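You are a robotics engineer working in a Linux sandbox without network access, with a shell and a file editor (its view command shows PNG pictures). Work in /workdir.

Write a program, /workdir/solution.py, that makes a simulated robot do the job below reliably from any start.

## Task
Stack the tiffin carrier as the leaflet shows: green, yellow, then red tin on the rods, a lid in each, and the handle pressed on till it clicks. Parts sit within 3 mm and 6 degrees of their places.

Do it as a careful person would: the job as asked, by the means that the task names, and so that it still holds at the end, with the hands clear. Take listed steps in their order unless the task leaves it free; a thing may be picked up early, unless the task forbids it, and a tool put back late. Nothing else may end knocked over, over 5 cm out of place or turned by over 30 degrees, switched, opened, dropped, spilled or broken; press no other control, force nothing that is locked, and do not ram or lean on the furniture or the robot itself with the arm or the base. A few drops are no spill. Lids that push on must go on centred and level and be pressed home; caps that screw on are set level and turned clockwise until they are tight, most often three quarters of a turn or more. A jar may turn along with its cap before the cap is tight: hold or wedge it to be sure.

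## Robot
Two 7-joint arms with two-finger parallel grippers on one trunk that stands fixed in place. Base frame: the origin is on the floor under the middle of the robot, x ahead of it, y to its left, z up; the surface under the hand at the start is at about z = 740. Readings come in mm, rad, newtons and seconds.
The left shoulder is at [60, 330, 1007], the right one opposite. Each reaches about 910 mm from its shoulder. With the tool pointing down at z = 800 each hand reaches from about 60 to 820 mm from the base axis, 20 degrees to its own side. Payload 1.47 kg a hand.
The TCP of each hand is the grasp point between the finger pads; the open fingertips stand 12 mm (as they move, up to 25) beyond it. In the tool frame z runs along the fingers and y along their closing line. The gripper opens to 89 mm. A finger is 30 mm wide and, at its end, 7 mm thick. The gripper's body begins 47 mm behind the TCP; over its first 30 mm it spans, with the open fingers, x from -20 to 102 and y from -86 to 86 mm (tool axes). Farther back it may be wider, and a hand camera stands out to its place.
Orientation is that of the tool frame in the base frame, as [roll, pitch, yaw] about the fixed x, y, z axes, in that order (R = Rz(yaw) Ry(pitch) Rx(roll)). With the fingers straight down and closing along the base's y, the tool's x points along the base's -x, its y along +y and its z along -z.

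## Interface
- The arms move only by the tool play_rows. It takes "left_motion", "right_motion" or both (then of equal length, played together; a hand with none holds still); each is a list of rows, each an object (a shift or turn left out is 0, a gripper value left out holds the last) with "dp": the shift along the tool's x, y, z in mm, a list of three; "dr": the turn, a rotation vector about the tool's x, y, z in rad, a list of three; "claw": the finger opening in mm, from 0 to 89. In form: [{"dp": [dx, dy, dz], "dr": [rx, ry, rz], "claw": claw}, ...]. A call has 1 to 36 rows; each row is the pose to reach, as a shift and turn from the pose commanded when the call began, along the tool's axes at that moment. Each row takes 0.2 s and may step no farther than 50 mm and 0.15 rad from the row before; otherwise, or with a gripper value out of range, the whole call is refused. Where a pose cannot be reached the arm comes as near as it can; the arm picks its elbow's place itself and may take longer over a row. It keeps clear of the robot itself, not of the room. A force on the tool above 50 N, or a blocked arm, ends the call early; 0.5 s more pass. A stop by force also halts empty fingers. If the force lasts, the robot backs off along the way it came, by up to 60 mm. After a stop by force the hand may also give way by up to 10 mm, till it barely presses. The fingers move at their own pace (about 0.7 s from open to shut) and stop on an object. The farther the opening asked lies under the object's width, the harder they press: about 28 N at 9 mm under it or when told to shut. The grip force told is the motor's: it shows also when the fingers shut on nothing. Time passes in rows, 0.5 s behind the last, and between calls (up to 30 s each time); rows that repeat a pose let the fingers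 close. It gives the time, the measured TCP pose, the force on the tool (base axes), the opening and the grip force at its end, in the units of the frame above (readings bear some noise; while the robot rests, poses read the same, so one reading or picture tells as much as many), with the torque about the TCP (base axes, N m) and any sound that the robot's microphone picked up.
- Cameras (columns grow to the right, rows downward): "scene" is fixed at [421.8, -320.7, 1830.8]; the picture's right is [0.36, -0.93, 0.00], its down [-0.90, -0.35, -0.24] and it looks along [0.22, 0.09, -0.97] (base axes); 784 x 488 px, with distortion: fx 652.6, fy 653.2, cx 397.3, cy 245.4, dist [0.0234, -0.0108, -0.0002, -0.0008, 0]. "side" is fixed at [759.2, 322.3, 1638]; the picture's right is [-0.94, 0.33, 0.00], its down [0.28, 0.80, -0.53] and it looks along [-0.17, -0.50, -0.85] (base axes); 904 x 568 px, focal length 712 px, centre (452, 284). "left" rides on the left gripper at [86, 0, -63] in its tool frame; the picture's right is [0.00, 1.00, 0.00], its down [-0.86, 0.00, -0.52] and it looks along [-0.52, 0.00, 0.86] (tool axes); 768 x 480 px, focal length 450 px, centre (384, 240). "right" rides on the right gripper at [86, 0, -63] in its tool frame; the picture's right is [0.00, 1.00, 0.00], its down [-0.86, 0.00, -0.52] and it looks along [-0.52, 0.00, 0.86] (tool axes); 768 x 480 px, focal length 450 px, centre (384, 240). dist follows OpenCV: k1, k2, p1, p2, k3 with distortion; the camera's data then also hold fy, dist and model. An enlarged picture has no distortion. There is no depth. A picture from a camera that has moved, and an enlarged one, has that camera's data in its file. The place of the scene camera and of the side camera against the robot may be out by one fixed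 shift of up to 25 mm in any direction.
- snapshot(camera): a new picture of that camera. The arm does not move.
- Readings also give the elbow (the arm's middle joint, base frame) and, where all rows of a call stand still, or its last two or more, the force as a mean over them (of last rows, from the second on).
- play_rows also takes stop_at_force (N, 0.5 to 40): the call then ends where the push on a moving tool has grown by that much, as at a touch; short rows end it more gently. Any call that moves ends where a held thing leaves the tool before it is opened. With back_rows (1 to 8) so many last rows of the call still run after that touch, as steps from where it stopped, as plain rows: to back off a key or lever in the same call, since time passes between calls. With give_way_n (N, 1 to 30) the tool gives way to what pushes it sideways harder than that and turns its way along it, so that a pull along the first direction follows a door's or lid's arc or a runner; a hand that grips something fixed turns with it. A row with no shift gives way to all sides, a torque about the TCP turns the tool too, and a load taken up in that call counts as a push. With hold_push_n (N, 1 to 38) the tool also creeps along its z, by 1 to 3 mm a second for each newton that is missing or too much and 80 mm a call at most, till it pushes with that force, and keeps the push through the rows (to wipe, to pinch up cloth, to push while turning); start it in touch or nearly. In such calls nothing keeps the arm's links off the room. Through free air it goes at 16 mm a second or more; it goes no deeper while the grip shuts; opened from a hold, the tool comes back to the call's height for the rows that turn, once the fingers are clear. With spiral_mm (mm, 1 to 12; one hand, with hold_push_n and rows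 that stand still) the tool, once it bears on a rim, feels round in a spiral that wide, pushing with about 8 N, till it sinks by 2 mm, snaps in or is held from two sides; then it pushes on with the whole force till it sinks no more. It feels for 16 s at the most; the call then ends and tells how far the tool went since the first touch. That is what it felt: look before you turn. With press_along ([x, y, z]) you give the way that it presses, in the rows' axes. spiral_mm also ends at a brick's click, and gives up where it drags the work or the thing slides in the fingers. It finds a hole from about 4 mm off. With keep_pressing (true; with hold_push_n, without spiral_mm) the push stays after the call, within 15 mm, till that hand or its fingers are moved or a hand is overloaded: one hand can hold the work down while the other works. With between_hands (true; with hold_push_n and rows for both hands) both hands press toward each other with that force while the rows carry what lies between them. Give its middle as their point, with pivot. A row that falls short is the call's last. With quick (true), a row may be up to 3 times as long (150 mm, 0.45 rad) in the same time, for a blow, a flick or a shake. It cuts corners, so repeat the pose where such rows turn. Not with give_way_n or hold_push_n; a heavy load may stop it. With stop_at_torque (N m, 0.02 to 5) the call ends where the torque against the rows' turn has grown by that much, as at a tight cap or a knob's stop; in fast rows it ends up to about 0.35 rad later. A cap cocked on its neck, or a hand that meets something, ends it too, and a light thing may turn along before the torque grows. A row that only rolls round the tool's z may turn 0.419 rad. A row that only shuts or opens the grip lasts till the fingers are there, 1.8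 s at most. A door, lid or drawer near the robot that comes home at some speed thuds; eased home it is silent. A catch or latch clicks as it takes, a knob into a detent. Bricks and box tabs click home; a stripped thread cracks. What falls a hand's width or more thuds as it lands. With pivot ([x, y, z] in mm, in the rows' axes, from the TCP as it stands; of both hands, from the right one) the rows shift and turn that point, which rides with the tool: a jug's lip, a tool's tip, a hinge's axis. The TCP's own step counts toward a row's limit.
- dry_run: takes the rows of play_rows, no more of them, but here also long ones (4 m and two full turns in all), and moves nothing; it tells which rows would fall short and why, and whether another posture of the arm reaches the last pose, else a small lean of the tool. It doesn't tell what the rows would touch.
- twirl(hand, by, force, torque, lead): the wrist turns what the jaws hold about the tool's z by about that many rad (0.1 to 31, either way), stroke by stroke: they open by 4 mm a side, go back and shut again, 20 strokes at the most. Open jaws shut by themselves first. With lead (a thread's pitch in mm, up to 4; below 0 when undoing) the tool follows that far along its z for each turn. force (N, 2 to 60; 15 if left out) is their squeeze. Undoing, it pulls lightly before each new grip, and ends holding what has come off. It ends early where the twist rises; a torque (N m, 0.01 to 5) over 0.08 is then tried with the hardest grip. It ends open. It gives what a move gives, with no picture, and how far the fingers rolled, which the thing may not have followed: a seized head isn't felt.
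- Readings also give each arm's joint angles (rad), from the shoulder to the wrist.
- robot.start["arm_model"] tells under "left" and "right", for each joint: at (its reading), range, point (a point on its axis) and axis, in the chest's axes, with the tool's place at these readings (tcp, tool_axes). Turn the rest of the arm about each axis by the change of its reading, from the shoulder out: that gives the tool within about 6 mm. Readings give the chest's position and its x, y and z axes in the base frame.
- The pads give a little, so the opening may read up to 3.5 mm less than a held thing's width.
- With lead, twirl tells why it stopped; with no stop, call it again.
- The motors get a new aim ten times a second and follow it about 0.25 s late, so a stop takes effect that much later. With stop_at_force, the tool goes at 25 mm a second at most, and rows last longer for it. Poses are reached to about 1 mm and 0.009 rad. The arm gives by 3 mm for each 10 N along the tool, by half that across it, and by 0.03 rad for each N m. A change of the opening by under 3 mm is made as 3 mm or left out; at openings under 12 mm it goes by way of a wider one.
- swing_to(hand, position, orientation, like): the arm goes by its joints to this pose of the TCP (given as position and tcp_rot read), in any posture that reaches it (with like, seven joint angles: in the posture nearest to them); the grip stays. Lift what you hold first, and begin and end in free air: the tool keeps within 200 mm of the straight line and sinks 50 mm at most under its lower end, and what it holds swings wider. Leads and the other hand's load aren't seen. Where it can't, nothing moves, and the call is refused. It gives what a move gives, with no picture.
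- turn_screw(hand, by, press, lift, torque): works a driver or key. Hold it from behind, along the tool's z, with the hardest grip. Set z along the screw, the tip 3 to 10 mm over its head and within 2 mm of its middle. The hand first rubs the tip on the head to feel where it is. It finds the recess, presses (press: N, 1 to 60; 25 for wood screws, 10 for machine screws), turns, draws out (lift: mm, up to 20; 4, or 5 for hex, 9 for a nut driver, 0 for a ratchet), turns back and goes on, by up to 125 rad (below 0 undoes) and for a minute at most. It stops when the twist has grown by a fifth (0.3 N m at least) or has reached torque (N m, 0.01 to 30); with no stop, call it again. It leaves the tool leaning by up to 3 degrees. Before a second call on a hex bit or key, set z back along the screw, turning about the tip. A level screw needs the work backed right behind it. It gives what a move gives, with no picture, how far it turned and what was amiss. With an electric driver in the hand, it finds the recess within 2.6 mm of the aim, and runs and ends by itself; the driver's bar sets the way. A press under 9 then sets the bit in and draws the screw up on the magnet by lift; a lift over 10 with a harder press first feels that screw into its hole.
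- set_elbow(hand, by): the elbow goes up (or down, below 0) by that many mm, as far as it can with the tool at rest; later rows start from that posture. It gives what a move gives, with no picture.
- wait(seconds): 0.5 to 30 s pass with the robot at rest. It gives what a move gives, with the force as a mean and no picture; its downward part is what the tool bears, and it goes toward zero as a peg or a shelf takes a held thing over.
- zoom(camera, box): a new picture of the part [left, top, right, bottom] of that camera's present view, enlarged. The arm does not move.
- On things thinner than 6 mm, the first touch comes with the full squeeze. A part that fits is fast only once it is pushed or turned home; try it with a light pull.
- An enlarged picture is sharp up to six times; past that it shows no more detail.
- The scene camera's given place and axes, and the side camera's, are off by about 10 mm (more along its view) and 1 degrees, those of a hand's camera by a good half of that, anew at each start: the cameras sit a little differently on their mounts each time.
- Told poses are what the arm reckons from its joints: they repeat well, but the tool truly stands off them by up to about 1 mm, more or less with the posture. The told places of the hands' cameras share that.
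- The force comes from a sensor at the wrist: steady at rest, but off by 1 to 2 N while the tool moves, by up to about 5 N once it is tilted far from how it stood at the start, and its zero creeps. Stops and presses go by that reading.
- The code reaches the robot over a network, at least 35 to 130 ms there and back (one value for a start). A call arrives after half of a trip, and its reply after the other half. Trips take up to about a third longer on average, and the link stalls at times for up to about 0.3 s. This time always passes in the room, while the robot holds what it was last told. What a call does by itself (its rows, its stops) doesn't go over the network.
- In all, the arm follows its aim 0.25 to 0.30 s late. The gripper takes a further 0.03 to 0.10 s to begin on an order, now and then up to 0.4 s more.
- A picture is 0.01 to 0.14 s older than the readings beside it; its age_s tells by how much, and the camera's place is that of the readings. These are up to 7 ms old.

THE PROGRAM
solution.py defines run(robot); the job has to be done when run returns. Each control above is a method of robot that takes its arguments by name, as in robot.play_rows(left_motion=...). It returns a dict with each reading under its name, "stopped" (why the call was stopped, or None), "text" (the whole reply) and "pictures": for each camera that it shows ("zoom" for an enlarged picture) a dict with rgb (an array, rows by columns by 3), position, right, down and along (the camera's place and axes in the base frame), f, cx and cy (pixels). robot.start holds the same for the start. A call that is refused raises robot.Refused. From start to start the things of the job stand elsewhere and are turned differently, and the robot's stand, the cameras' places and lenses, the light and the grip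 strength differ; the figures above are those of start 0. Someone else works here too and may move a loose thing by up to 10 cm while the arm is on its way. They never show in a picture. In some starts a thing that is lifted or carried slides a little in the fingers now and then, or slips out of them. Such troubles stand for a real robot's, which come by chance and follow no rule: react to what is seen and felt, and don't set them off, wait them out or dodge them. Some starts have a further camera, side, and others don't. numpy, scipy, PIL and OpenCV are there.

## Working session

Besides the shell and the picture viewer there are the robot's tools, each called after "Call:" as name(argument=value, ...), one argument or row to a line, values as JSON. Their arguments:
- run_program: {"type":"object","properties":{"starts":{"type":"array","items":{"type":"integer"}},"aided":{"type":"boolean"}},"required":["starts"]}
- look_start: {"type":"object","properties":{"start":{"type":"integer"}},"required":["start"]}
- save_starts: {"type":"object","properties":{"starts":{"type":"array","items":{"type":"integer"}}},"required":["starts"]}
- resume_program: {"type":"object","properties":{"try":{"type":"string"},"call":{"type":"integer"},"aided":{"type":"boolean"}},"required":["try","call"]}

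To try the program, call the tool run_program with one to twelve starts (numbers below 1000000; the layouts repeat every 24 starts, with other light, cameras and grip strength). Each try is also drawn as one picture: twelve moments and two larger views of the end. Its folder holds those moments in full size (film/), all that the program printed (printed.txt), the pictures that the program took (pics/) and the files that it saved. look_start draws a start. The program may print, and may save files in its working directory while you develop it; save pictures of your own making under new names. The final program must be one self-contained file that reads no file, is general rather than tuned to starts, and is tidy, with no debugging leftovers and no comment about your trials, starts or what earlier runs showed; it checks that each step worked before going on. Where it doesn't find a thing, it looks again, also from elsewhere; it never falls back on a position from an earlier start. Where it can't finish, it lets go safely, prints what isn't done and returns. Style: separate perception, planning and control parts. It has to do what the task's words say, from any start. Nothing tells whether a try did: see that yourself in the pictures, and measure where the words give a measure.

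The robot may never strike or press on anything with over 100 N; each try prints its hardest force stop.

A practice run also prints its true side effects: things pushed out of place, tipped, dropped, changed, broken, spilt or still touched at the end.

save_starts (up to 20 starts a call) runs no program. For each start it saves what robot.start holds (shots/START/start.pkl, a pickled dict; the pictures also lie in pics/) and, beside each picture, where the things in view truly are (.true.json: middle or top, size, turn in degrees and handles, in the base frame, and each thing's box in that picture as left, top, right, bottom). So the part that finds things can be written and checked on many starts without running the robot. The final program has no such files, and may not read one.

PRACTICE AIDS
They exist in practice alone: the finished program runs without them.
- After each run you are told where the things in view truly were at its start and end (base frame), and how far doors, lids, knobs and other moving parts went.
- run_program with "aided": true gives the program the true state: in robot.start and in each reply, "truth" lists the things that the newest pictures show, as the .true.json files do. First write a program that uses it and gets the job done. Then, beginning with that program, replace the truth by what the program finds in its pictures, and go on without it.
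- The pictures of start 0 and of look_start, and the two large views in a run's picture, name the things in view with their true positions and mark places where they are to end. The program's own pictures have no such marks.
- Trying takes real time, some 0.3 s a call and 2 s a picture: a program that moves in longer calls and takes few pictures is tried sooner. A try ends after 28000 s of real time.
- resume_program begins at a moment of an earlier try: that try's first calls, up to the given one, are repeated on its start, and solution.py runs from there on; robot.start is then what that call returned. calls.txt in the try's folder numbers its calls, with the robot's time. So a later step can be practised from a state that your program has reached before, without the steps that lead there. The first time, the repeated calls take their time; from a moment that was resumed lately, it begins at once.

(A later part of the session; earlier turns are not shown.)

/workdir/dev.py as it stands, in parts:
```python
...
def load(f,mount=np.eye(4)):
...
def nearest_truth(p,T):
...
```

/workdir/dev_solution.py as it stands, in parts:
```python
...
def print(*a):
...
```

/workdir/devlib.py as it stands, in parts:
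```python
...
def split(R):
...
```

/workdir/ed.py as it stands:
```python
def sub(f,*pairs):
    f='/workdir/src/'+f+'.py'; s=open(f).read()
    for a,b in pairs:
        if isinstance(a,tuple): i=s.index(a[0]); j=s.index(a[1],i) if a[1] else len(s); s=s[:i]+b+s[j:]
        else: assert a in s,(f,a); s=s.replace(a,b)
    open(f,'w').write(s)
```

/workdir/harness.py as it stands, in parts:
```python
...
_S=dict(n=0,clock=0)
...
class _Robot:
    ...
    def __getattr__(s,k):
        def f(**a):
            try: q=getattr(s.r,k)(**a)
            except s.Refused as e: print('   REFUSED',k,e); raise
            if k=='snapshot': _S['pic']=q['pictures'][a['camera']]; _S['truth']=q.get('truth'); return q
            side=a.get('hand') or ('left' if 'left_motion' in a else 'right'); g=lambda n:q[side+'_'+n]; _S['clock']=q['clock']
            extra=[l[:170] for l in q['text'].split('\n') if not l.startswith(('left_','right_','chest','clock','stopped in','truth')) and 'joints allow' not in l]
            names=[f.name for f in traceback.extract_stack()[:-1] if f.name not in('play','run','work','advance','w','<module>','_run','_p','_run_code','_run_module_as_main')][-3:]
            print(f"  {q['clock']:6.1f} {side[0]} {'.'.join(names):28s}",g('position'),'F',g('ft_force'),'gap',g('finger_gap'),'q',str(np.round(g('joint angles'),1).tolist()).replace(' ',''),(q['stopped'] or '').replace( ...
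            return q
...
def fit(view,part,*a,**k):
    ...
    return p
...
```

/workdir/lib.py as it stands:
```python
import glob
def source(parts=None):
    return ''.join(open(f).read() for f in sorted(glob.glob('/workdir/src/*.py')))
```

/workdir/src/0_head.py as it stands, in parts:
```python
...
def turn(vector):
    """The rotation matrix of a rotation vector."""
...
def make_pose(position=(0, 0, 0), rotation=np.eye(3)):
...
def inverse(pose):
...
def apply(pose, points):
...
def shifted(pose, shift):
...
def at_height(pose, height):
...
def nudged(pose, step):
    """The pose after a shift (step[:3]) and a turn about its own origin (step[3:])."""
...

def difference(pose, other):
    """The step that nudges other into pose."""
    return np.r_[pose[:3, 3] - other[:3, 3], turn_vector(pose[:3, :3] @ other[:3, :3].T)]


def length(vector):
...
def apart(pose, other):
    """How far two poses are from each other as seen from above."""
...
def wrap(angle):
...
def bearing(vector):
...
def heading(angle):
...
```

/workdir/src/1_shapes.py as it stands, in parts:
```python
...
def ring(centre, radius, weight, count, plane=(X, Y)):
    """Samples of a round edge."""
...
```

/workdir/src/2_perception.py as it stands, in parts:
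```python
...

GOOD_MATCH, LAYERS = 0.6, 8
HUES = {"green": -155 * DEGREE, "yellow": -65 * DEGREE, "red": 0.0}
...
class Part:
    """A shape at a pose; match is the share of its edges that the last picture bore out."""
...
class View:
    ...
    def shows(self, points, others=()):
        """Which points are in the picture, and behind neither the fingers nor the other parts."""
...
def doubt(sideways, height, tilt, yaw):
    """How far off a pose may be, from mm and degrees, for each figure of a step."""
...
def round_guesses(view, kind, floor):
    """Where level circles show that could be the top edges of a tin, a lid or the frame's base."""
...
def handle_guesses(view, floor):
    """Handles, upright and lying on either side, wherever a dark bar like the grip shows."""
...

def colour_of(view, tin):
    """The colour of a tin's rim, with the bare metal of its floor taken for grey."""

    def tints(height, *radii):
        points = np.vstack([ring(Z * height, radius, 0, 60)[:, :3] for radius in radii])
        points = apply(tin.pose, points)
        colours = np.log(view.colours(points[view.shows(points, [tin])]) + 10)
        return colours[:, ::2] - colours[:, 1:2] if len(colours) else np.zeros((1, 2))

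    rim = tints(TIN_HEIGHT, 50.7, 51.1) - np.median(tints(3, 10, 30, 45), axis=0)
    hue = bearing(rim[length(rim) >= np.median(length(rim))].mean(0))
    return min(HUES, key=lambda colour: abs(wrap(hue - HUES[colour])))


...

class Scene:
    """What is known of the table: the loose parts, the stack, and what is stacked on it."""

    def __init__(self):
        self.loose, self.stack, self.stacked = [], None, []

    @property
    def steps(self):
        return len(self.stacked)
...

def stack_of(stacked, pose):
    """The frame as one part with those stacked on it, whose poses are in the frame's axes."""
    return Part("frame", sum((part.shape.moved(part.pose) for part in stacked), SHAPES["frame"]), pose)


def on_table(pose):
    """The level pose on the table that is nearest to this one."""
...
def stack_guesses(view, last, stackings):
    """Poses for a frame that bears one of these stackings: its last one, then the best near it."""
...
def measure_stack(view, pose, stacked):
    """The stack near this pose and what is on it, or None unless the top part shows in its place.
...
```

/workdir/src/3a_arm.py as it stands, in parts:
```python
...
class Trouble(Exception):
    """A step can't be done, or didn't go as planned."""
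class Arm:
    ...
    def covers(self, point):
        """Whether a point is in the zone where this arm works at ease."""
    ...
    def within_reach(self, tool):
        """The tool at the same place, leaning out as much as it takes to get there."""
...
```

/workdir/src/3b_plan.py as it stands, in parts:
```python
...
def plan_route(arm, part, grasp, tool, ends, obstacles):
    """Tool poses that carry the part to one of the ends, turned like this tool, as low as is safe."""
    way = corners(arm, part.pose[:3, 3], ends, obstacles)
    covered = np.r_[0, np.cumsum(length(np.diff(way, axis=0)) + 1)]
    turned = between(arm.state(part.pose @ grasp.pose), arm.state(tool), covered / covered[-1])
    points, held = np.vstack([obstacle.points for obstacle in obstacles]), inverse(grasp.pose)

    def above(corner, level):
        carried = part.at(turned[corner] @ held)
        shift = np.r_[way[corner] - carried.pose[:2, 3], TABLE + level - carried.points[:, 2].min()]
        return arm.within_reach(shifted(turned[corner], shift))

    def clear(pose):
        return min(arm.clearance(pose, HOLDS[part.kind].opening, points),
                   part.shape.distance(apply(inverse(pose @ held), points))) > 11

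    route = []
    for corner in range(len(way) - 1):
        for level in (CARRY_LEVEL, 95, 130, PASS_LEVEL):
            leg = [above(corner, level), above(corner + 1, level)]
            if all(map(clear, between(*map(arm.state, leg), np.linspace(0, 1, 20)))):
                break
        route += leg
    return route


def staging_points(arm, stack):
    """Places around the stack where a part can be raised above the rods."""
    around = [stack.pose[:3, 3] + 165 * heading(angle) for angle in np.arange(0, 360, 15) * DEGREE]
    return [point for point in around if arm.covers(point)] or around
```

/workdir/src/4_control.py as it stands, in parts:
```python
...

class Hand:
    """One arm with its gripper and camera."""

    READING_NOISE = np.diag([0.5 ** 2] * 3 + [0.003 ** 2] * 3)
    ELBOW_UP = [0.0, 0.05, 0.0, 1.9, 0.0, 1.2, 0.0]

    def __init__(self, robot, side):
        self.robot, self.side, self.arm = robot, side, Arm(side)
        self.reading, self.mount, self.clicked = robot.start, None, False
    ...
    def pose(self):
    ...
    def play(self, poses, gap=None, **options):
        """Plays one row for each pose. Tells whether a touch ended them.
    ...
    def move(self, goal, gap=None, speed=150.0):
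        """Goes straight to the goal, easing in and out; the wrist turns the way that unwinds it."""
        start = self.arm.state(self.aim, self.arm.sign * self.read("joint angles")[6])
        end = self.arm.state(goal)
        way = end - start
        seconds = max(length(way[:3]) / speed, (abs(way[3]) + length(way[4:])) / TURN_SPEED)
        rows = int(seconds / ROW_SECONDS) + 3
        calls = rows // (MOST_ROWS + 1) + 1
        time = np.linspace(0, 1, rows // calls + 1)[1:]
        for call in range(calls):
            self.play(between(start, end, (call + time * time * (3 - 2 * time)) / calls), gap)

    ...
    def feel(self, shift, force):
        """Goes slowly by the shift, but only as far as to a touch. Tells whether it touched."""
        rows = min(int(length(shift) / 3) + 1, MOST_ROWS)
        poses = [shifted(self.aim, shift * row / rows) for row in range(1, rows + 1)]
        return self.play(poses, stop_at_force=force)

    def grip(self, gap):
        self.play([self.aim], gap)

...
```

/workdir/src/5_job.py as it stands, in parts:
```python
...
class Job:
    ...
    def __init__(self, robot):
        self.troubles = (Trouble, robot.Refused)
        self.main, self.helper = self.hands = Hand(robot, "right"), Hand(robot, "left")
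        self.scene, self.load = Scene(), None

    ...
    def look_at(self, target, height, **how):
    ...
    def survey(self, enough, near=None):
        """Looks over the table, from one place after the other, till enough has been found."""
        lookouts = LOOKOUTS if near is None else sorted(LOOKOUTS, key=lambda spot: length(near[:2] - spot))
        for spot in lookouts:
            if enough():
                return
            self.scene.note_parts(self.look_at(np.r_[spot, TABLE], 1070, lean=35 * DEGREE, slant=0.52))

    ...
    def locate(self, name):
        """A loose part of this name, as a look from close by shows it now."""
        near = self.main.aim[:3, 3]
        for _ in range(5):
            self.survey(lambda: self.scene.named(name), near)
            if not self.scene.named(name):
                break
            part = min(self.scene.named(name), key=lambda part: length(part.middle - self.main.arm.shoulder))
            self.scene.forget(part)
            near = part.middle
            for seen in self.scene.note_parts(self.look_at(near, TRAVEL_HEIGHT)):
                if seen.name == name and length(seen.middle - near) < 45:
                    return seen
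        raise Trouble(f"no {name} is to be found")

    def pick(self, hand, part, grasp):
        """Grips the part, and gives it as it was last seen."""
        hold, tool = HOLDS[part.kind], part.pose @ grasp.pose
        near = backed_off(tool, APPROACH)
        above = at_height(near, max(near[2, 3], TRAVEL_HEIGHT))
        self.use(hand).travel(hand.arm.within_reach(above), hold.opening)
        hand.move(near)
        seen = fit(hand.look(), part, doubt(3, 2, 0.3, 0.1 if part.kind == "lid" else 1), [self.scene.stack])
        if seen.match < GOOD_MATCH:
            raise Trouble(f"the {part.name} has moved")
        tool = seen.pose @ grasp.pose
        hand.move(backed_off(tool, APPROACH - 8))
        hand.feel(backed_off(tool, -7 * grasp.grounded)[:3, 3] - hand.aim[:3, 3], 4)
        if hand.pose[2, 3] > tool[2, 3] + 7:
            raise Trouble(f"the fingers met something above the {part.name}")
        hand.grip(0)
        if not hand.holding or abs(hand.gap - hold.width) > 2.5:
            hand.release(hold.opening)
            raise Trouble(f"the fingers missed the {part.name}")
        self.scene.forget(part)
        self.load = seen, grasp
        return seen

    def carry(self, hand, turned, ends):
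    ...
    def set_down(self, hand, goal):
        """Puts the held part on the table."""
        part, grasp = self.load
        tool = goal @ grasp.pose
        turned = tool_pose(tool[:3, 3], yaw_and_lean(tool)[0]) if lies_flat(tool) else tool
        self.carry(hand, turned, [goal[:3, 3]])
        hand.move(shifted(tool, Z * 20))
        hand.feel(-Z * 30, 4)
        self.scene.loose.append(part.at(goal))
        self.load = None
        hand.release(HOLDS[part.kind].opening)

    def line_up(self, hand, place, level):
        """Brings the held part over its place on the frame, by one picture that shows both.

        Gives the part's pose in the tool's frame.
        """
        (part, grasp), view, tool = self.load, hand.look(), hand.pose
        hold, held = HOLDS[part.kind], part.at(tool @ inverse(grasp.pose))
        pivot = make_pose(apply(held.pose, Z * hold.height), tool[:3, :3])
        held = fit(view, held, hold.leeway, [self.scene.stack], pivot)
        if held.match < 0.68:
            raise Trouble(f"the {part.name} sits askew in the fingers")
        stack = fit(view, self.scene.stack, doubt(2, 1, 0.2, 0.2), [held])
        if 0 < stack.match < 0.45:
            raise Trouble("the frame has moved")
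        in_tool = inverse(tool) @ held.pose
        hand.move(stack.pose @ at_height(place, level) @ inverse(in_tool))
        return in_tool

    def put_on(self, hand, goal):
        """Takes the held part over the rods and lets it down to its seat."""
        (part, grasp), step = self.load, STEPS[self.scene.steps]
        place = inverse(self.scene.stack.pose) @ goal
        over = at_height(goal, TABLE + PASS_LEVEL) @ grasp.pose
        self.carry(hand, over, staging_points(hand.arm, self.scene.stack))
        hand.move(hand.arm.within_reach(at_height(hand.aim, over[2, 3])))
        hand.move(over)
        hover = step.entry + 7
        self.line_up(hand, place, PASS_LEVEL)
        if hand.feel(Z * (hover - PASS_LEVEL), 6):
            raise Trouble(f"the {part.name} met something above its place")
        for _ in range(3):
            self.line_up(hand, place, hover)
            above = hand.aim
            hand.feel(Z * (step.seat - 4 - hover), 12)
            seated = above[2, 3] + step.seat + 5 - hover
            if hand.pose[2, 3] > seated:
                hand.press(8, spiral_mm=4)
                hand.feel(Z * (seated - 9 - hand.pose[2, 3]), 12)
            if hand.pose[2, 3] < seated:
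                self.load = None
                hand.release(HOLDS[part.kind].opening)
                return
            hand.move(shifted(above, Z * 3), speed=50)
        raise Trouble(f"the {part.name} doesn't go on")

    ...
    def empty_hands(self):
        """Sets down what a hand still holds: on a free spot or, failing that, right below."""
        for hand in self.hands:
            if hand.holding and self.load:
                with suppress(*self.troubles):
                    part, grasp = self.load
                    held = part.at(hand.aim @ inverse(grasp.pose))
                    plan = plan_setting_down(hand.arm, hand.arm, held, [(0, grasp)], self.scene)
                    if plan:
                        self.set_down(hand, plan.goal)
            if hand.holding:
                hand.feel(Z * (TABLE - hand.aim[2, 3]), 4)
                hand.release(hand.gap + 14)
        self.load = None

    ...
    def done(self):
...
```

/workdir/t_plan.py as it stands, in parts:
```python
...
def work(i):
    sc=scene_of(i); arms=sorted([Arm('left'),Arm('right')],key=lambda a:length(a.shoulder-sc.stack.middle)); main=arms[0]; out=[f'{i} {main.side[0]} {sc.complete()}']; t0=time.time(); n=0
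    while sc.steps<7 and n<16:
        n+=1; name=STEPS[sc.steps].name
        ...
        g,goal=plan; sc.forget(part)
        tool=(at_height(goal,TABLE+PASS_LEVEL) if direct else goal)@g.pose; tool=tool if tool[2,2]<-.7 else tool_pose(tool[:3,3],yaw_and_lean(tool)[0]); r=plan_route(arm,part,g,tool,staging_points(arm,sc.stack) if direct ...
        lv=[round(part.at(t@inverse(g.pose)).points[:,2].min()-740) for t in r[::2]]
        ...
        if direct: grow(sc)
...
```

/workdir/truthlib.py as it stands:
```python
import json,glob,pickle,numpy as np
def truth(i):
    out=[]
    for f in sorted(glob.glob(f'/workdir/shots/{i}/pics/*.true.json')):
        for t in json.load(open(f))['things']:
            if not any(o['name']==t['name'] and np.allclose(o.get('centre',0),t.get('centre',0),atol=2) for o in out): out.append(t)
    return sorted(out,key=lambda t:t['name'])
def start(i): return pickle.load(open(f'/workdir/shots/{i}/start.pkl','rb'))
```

View /workdir/pics/m.png

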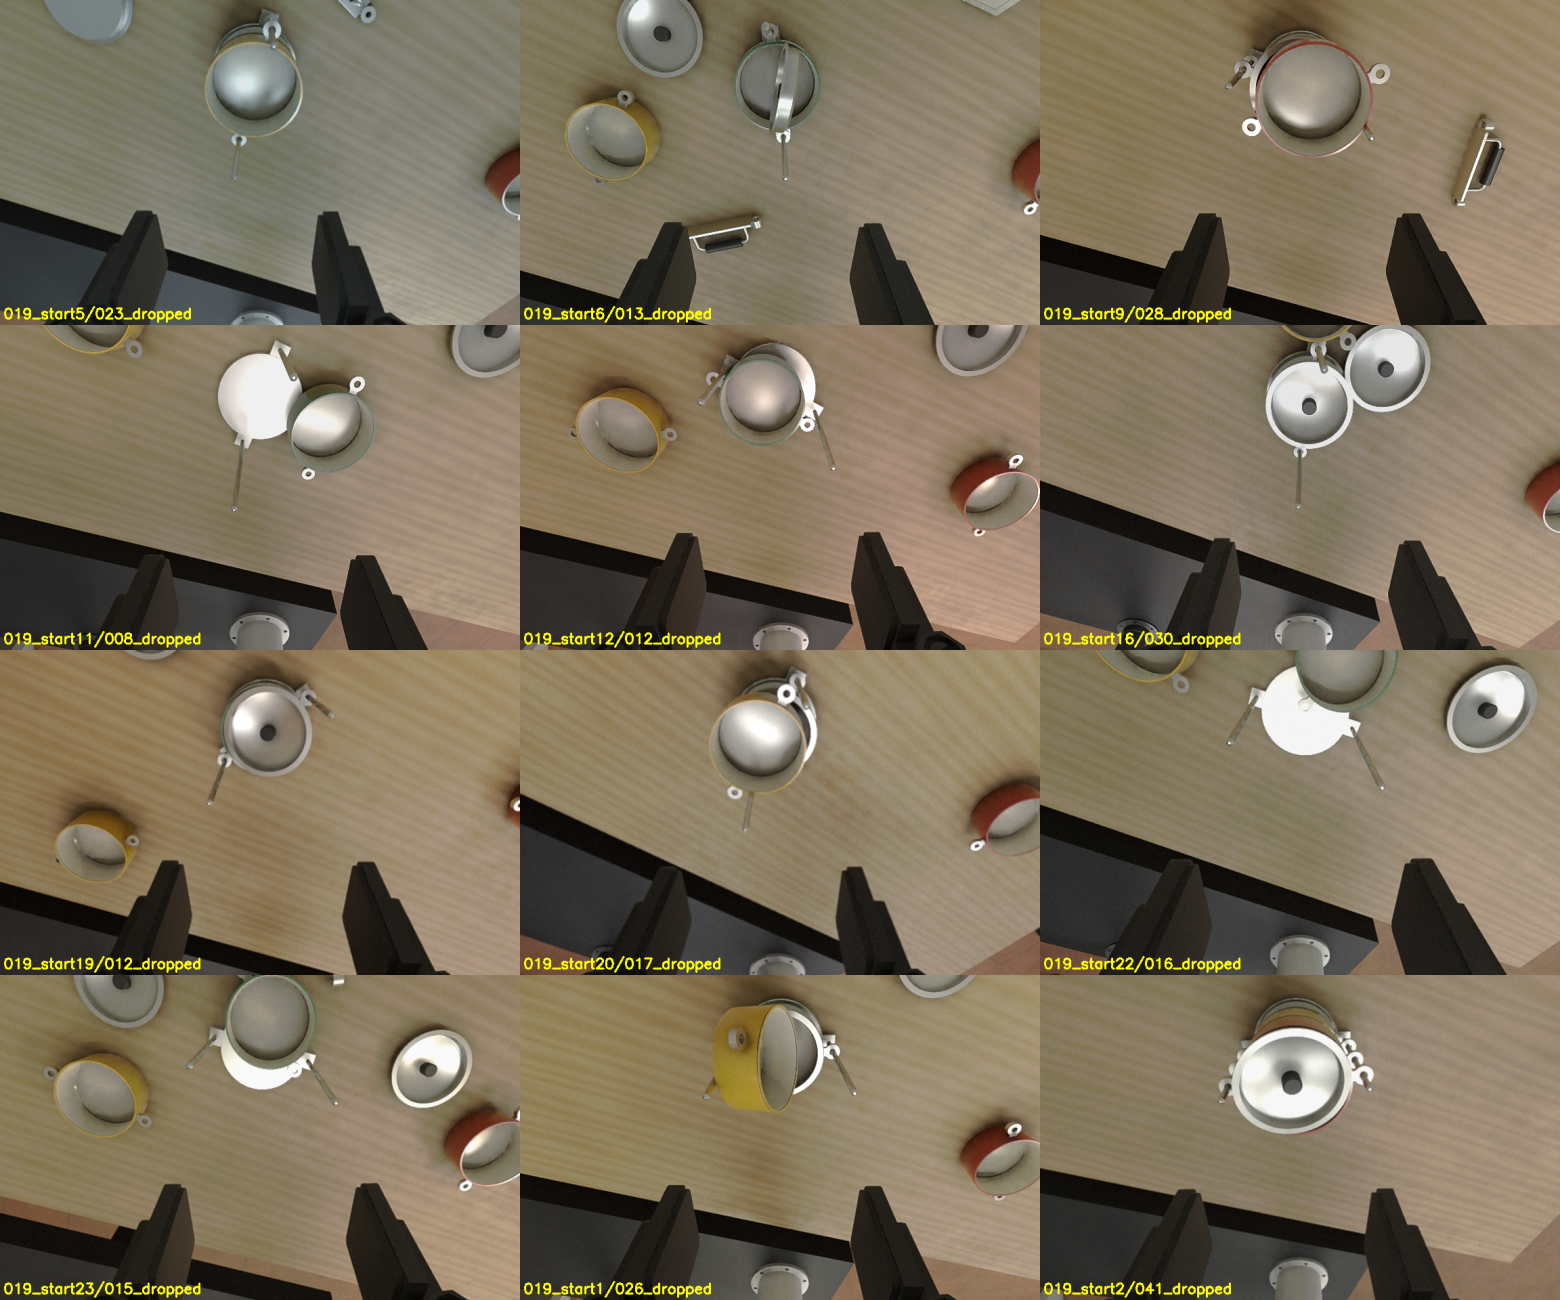

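```bash
cd /workdir && cat > e1.py <<'EOF'
from ed import sub
sub('2_perception',('''class Scene:''','''def find_askew(view, name, floors, known):
    """A part of this name that lies at a tilt on one of these floors and isn't known, or None."""
    kind, fits = name.split()[-1], []

    def is_new(part):
        return all(length(part.middle - other.middle) > 25 for other in known if other.kind == kind)

    for floor in floors:
        guesses = handle_guesses(view, floor) if kind == "handle" else round_guesses(view, kind, floor)
        fits += [fit(view, guess, doubt(3, 7, 5, 4 * (kind != "lid") + 0.1)) for guess in guesses]
    fits = sorted(filter(is_new, fits), key=lambda part: -part.match)[:3]
    for part, tilt, way in itertools.product(list(fits), (12, 26), range(0, 360, 45)):
        about = make_pose(part.middle)
        tilted = nudged(about, np.r_[0, 0, 0, tilt * DEGREE * heading(way * DEGREE)])
        fits.append(fit(view, part.at(tilted @ inverse(about) @ part.pose),
                        doubt(3, 7, 5, 4 * (kind != "lid") + 0.1)))
    for part in sorted(filter(is_new, fits), key=lambda part: -part.match):
        if (part.match > 0.7 and view.shows(part.points).mean() > 0.6
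                and (kind != "tin" or name == f"{colour_of(view, part)} tin")):
            return Part(name, part.shape, part.pose, part.match)
    return None


class Scene:'''))
EOF
python e1.py; cat > t_stray.py <<'EOF'
from dev import *
from multiprocessing import Pool
def scene_from(v):
    q=v.q; sc=Scene(); mk=lambda n,p:Part(n,SHAPES[n.split()[-1]],p)
    sc.stacked=[mk(*a) for a in q['stacked']]; sc.loose=[mk(*a) for a in q['loose']]; sc.stack=stack_of(sc.stacked,q['stack']); return sc
def work(f):
    v=load(f); sc=scene_from(v); t0=time.time(); step=STEPS[sc.steps]
    top=step.entry if step.name=='lid' else step.seat
    p=find_askew(v,step.name,[TABLE+8,TABLE+40,TABLE+top],sc.loose+[s.at(sc.stack.pose@s.pose) for s in sc.stacked])
    s=f'{f[5:-12]} {step.name} {time.time()-t0:.1f}s '
    if p: t,d,dy=nearest_truth(p,v.q['truth']); s+=f"{p.match:.2f} {d.round(1)} {dy:.0f} tilt {np.arccos(p.pose[2,2])/DEGREE:.0f}/{t and t['tilt']}"
    return s
if __name__=='__main__':
    print('\n'.join(Pool(2).map(work,sorted(glob.glob(sys.argv[1])))))
EOF
python t_stray.py 'runs/019*/*dropped.pkl'
```

```text
019_start1/008 green tin 2.0s 0.81 [1.2 1.8 0.5] -0 tilt 1/0
019_start1/026 yellow tin 1.9s 
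019_start1/027 yellow tin 2.2s 
019_start1/028 yellow tin 2.3s 
019_start11/008 green tin 2.2s 0.91 [ 0.1 -0.3 -1.2] 0 tilt 3/3
019_start11/009 green tin 2.3s 0.91 [ 0.2 -0.2 -1.7] 0 tilt 3/3
019_start11/010 green tin 2.2s 
019_start12/012 green tin 2.7s 0.84 [-0.2  1.3 -0.4] 0 tilt 0/0
019_start12/013 green tin 2.5s 0.89 [-2.5  1.7  0.4] 0 tilt 3/0
019_start12/014 green tin 2.5s 0.82 [-0.9  0.1 -2. ] -0 tilt 2/0
019_start16/013 lid 1.3s 0.91 [-0.7 -1.  -1.2] 0 tilt 1/0
019_start16/030 yellow tin 1.7s 
019_start16/031 yellow tin 2.4s 
019_start16/032 yellow tin 2.3s 0.92 [ 0.5  0.3 -0.1] -0 tilt 3/3
019_start19/012 lid 1.6s 0.87 [ 0.3  0.6 -1.5] 0 tilt 12/12
019_start19/013 lid 1.4s 0.91 [-0.8 -0.  -1. ] 0 tilt 19/12
019_start19/014 lid 1.4s 0.90 [ 1.5  0.1 -0.4] 0 tilt 12/12
019_start2/041 lid 1.4s 0.90 [ 0.3  0.4 -0.9] 0 tilt 13/13
019_start2/042 lid 1.4s 0.90 [-0.4  0.3 -0.8] 0 tilt 13/13
019_start2/043 lid 1.4s 0.89 [ 0.4 -0.1 -0.5] 0 tilt 13/13
019_start20/013 lid 1.3s 0.88 [-0.2  0.7 -0.3] 0 tilt 1/0
019_start20/017 yellow tin 2.4s 0.89 [-0.   1.2  0.4] -1 tilt 0/0
019_start20/018 yellow tin 2.7s 0.92 [-1.2  0.1  0.3] -1 tilt 1/0
019_start20/019 yellow tin 2.5s 0.88 [0.8 0.4 0.1] -1 tilt 0/0
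019_start22/016 green tin 2.3s 
019_start22/017 green tin 2.1s 0.90 [ 0.1  1.7 -1.3] 1 tilt 4/4
019_start22/018 green tin 2.1s 
019_start23/008 green tin 2.0s 
019_start23/015 green tin 2.2s 0.75 [-0.1 -1.  -1.1] -0 tilt 4/0
019_start23/016 green tin 2.6s 0.88 [ 0.3 -0.4 -0.3] -0 tilt 1/0
019_start23/017 green tin 2.8s 0.89 [ 0.4 -0.5  0.6] 0 tilt 0/0
019_start5/023 lid 1.2s 
019_start6/013 lid 1.4s 
019_start6/014 lid 1.4s 
019_start6/015 lid 1.4s 
019_start9/028 red tin 2.1s 0.95 [ 0.3  1.  -0.4] -1 tilt 1/0
019_start9/029 red tin 2.7s 0.91 [-0.5  0.5 -0.5] -0 tilt 0/0
019_start9/030 red tin 2.5s 0.92 [ 1.1  0.7 -0.5] -1 tilt 0/0
```

```bash
cd /workdir && cat > e1.py <<'EOF'
from ed import sub
sub('2_perception',(('def find_askew(','def stack_of('),'''def find_askew(view, name, floors, known):
    """A part of this name that lies at a tilt on one of these floors and isn't known, or None."""
    kind = name.split()[-1]
    leeway = doubt(3, 7, 5, 0.1 if kind == "lid" else 4)

    def best_new(guesses):
        fits = [fit(view, guess, leeway) for guess in guesses]
        return [part for part in sorted(fits, key=lambda part: -part.match)
                if all(length(part.middle - old.middle) > 25 for old in known if old.kind == kind)]

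    level = best_new(guess for floor in floors for guess in guesses_of(view, kind, floor))[:3]
    tilts = [0 * Z] + [tilt * DEGREE * heading(way * DEGREE)
                       for tilt in (12, 26) for way in range(0, 360, 45)]
    for part in best_new(part.at(turned_about(part.pose, part.middle, tilt))
                         for part in level for tilt in tilts):
        if part.match > SURE_MATCH and name_of(view, part) == name:
            return Part(name, part.shape, part.pose, part.match)
    return None


class Scene:
    """What is known of the table: the loose parts, the stack, and what is stacked on it."""

    def __init__(self):
        self.loose, self.stack, self.stacked, self.handled = [], None, [], False

    @property
    def steps(self):
        return len(self.stacked)

    def next_place(self):
        """Where the next part is to sit, in the frame's axes: on the rods or, a lid, in its tin."""
        step = STEPS[self.steps]
        centre = self.stacked[-1].pose[:2, 3] if step.name == "lid" else (0, 0)
        return make_pose((*centre, step.seat))

    def named(self, name):
        return [part for part in self.loose if part.name == name]

    def others(self, part=None):
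        return [other for other in (*self.loose, self.stack) if other and other is not part]

    def forget(self, part):
        self.loose, self.handled = [other for other in self.loose if other is not part], True

    def lacks(self, name):
        return len(self.named(name)) < [step.name for step in STEPS[self.steps:]].count(name)

    def complete(self):
        return self.stack and not any(self.lacks(step.name) for step in STEPS)

    def in_stack(self, part):
        top = STEPS[self.steps - 1].seat + 8 if self.steps else -np.inf
        return self.stack and apart(part.pose, self.stack.pose) < 50 and part.pose[2, 3] < TABLE + top

    def note_parts(self, view):
        """Takes in the parts that the view shows, and drops those that it shows to be gone."""
        found = [part for part in find_parts(view) if not self.in_stack(part)]
        frames = [part for part in found if part.kind == "frame"]
        if frames and not self.stack:
            self.stack = frames[0]
        found = [part for part in found if part.kind != "frame"]
        self.loose = found + [old for old in self.loose
                              if all(apart(old.pose, new.pose) > 50 for new in found)
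                              and view.shows(old.points, self.others(old)).mean() < 0.9]
        return found + self.note_fallen(view)

    def note_fallen(self, view):
        """Takes in the next part if it has gone missing and shows on the stack or on other parts."""
        step = STEPS[min(self.steps, len(STEPS) - 1)]
        if not (self.handled and self.lacks(step.name)):
            return []
        floors = TABLE + np.array([8, 40, step.entry if step.name == "lid" else step.seat])
        known = self.loose + [part.at(self.stack.pose @ part.pose) for part in self.stacked]
        fallen = list(filter(None, [find_askew(view, step.name, floors, known)]))
        self.loose += fallen
        return fallen

    def note_stack(self, view):
        """Measures the stack, and counts the next step if it shows as done. Tells if it was seen."""
        before = self.stacked[:-1] + [top.at(make_pose(Z * top.pose[2, 3])) for top in self.stacked[-1:]]
        after = self.stacked + [Part(step.name, SHAPES[step.name.split()[-1]], self.next_place())
                                for step in STEPS[self.steps:self.steps + 1]]
        if self.confirm(view, on_table(self.stack.pose), after):
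            return True
        self.note_fallen(view)
        if any(apart(part.pose, self.stack.pose) < 2 * RADIUS for part in self.loose):
            seen = fit(view, self.stack, doubt(8, 1, 0.4, 4), self.loose)
            self.stack = seen if seen.match > GOOD_MATCH else self.stack
            return True
        return any(self.confirm(view, pose, stacked)
                   for pose in stack_guesses(view, self.stack.pose, (after, before))
                   for stacked in (after, before))

    def confirm(self, view, pose, stacked):
        """Takes in a stack of these parts near this pose, if the view shows one."""
        seen = measure_stack(view, pose, stacked)
        if seen:
            self.stack, self.stacked = seen
            self.loose = [part for part in self.loose if not self.in_stack(part)]
        return bool(seen)


'''),
(('def colour_of(view, tin):','def find_askew('),'''def guesses_of(view, kind, floor):
    return handle_guesses(view, floor) if kind == "handle" else round_guesses(view, kind, floor)


def name_of(view, part):
    """The part's kind and, of a tin, the colour of its rim, with its bare floor taken for grey."""
    if part.kind != "tin":
        return part.kind

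    def tints(height, *radii):
        points = np.vstack([ring(Z * height, radius, 0, 60)[:, :3] for radius in radii])
        points = apply(part.pose, points)
        colours = np.log(view.colours(points[view.shows(points, [part])]) + 10)
        return colours[:, ::2] - colours[:, 1:2] if len(colours) else np.zeros((1, 2))

    rim = tints(TIN_HEIGHT, 50.7, 51.1) - np.median(tints(3, 10, 30, 45), axis=0)
    hue = bearing(rim[length(rim) >= np.median(length(rim))].mean(0))
    return min(HUES, key=lambda colour: abs(wrap(hue - HUES[colour]))) + " tin"


def find_parts(view):
    """The parts that rest flat on the table."""
    fits = [fit(view, guess, doubt(4, 7, 1.5, 4) if kind == "handle" else doubt(2, 4, 1.5, 1))
            for kind in SHAPES for guess in guesses_of(view, kind, TABLE)]
    parts = []
    for part in sorted(fits, key=lambda part: -part.match):
        if (part.match > GOOD_MATCH and view.shows(part.points).mean() > 0.6
                and all(apart(part.pose, other.pose) > 50 for other in parts)):
            parts.append(Part(name_of(view, part), part.shape, part.pose, part.match))
    return parts


'''),('GOOD_MATCH, LAYERS = 0.6, 8','GOOD_MATCH, SURE_MATCH, LAYERS = 0.6, 0.68, 8'))
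sub('0_head',('def difference(','''def turned_about(pose, point, vector):
    return make_pose(point, turn(vector)) @ shifted(pose, -point)


def difference('''))
sub('3b_plan',('''    route = []
    for corner in range(len(way) - 1):
        for level in (CARRY_LEVEL, 95, 130, PASS_LEVEL):
''','''    route, lifted = [], part.points[:, 2].min() - TABLE + 45
    for corner in range(len(way) - 1):
        for level in np.maximum((CARRY_LEVEL, 95, 130, PASS_LEVEL), 0 if corner else lifted):
'''),
(('def staging_points(',''),'''def staging_points(arm, stack):
    """Places where a part can be raised, to come in between the rods and not across their tips."""
    angles = np.arange(0, 360, 15) * DEGREE
    around = {angle: apply(stack.pose, 165 * heading(angle)) for angle in angles}
    handy = [angle for angle in angles if arm.covers(around[angle])] or list(angles)
    return [around[angle] for angle in [a for a in handy if abs(np.cos(a)) < 0.4] or handy]


'''))
sub('4_control',(('''        rows = min(int(length(shift) / 3)''','''    def grip('''),'''        shares = eased(min(int(length(shift) / 1.6) + 1, MOST_ROWS))
        return self.play([shifted(self.aim, shift * share) for share in shares], stop_at_force=force)

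'''),
('''        time = np.linspace(0, 1, rows // calls + 1)[1:]
''',''),('(call + time * time * (3 - 2 * time)) / calls','(call + eased(rows // calls)) / calls'),
('''class Hand:''','''def eased(rows):
    """The shares of a way that so many rows reach, if it begins and ends slowly."""
    time = np.linspace(0, 1, rows + 1)[1:]
    return time * time * (3 - 2 * time)


class Hand:'''))
sub('5_job',('held.match < 0.68','held.match < SURE_MATCH'),
('''        hand.move(shifted(tool, Z * 20))
        hand.feel(-Z * 30, 4)
''','''        hand.move(shifted(tool, Z * APPROACH))
        hand.feel(-Z * (APPROACH + 10), 4)
'''),
('''        self.carry(hand, over, staging_points(hand.arm, self.scene.stack))
        hand.move(hand.arm.within_reach(at_height(hand.aim, over[2, 3])))
''','''        if apart(part.pose, goal) > 2 * RADIUS:
            self.carry(hand, over, staging_points(hand.arm, self.scene.stack))
            hand.move(hand.arm.within_reach(at_height(hand.aim, over[2, 3])))
        elif hand.feel(Z * (over[2, 3] - hand.aim[2, 3]), 12):
            raise Trouble(f"the {part.name} is caught on the frame")
'''),('step.seat - 4 - hover','step.seat - 3 - hover'),('seated - 9 -','seated - 8 -'),
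('doubt(3, 2, 0.3, 0.1 if part.kind == "lid" else 1)','doubt(3, 2, 0.8, 0.1 if part.kind == "lid" else 1)'),
('self.survey(lambda: self.scene.named(name), near)','self.survey(lambda: not self.scene.lacks(name), near)'),
('''            part = min(self.scene.named(name), key=lambda part: length(part.middle - self.main.arm.shoulder))
''','''            part = min(self.scene.named(name), key=lambda part: (
                apart(part.pose, self.scene.stack.pose) > 2 * RADIUS,
                length(part.middle - self.main.arm.shoulder)))
'''),
('self.look_at(near, TRAVEL_HEIGHT)','self.look_at(near, max(TRAVEL_HEIGHT, near[2] + 150))'),
('''        near = self.main.aim[:3, 3]
''','''        near = self.lost_at
'''),
('self.scene, self.load = Scene(), None','self.scene, self.load, self.lost_at = Scene(), None, None'),
('''        for hand in self.hands:
            if hand.holding and self.load:''','''        if self.load:
            self.lost_at = max(self.hands, key=lambda hand: apart(hand.aim, hand.arm.park)).aim[:3, 3]
        for hand in self.hands:
            if hand.holding and self.load:'''),
('''        lookouts = LOOKOUTS if near is None else sorted(LOOKOUTS, key=lambda spot: length(near[:2] - spot))
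''','''        lookouts = LOOKOUTS if near is None else sorted(
            [near[:2], *LOOKOUTS], key=lambda spot: length(near[:2] - spot))
'''))
EOF
python e1.py; python t_plan.py | sed 's/0.0\/0//g' | grep -E "FAIL|1[2-9][0-9]"; cat > exp2.py <<'EOF'
# after a drop: say where the part lies
_eh=Job.empty_hands
def _e(self):
    r=_eh(self)
    if _S.get('drops',0)>_S.get('seen',0):
        _S['seen']=_S['drops']; name=STEPS[self.scene.steps].name; c=self.scene.stack.pose
        def dropped(tw,h): self.look_at(apply(c,Z*50),h,twist=tw,slant=.52)
        dropped(0,1100); T={(t['name'],*t['centre']):t for t in _S['truth']}
        print('The drop:',name,self.scene.steps,[(np.round(apply(inverse(c),t['centre'])).astype(int).tolist(),round(t['yaw']-bearing(c[:3,0])/DEGREE),t['tilt']) for t in T.values() if name in t['name'] and all(length(p.middle-t['centre'])>25 for p in self.scene.loose+[s.at(c@s.pose) for s in self.scene.stacked] if p.name==name)])
    return r
_e.__name__='w'; Job.empty_hands=_e
_S['rate']={'tin':.35,'lid':.4,'handle':.6}
EOF
sed -i "s/'_run_module_as_main')/'_run_module_as_main','_play','_put','_e')/" harness.py
```

```text
2 r True g l** y[130, 62]* l>L l r0.0/1* l2.4/2* h>R0.0/1 h* 12s
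3 r True g l1.0/4* y l3.1/4* r l>L l1.0/1 h>L4.5/5[192, 95]* h1.1/2 14s
4 r True g l[95, 62]* y l0.5/1 r l>L l h2.6/5[128] 9s
7 r True g0.0/1 l[95, 62]* y0.0/1* l>L l r[95] l>L1.7/2 l h>R2.0/3[128, 62]* h* 13s
18 r True g l y[95, 95, 62]** l1.0/1[130] r l>L3.1/3* l[95, 62]* h>R3.7/4 h 8s
19 r True g l y0.0/1 l1.7/3** r l>L0.5/1 l[62, 95]* h1.6/3[127, 62]* 5s
21 r True g l0.5/1* y>L y0.0/1 l1.7/3[187, 62]* r* l>L l h>R h[95, 62]* 14s
```

```bash
cd /workdir && cat > e1.py <<'EOF'
from ed import sub
sub('3b_plan',(('def staging_points(',''),'''def staging_points(arm, stack):
    """Places where a part can be raised, with a cost where it would come in across a rod's tip."""
    around = [(apply(stack.pose, 165 * heading(angle)), 450 * (abs(np.cos(angle)) > 0.4))
              for angle in np.arange(0, 360, 10) * DEGREE]
    return [(point, cost) for point, cost in around if arm.covers(point)] or around


'''),
('''    nodes = np.vstack([start, ends, ''','''    ends, end_costs = zip(*ends)
    nodes = np.vstack([start, ends, '''),
('[1:1 + len(ends)])]','[1:1 + len(ends)] + end_costs)]'))
sub('5_job',('[goal[:3, 3]])','[(goal[:3, 3], 0)])'))
EOF
python e1.py; sed -i 's/else \[goal\[:3,3\]\]/else [(goal[:3,3],0)]/' t_plan.py; python t_plan.py | sed 's/[0-9].[0-9]\/[0-9]//g; s/ r True//'
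```

```text
0 g l y l r l h>R h 7s
1 g* l* y l* r l>L l* h 6s
2 g l y[95, 62]* l>L l r l* h>R h 12s
3 g l* y l* r l>L l h>L[192, 95]* h 15s
4 g l* y l r l>L l h[128] 9s
5 g l y l r l>L l h 6s
6 g l y l* r l>L l h>R h 13s
7 g l* y* l>L l r[95] l>L l h>R[128, 62]* h 14s
8 g l y l r l>L l h>R* h>R h 11s
9 g l* y l* r** l>L l h>R h 9s
10 g l y l>L* l* r l>L l* h>R* h 13s
11 g l y l r l>L l h>R h 8s
12 g[95] l* y l>L l r l* h>R* h* 9s
13 g l y l r l>L l h>R h 12s
14 g l y l>L* l r l>L l h>R* h>R h 16s
15 g l y l>L l r l>L l h>R[95, 62]* h 14s
16 g l y l>L l r l>L l h* 6s
17 g l* y l>L l r l>L l h>R* h* 12s
18 g l y l r l>L* l h>R h 8s
19 g l y l r l>L l[62, 95]* h[127, 62]* 5s
20 g l y l>L l r l>L[62, 95]* l h>R h 13s
21 g l* y>L y l[187, 62]* r* l>L l h>R h[95, 62]* 14s
22 g l* y* l>L l r l>L l h>R h 13s
23 g l* y l* r l>L l h>R* h 8s
```

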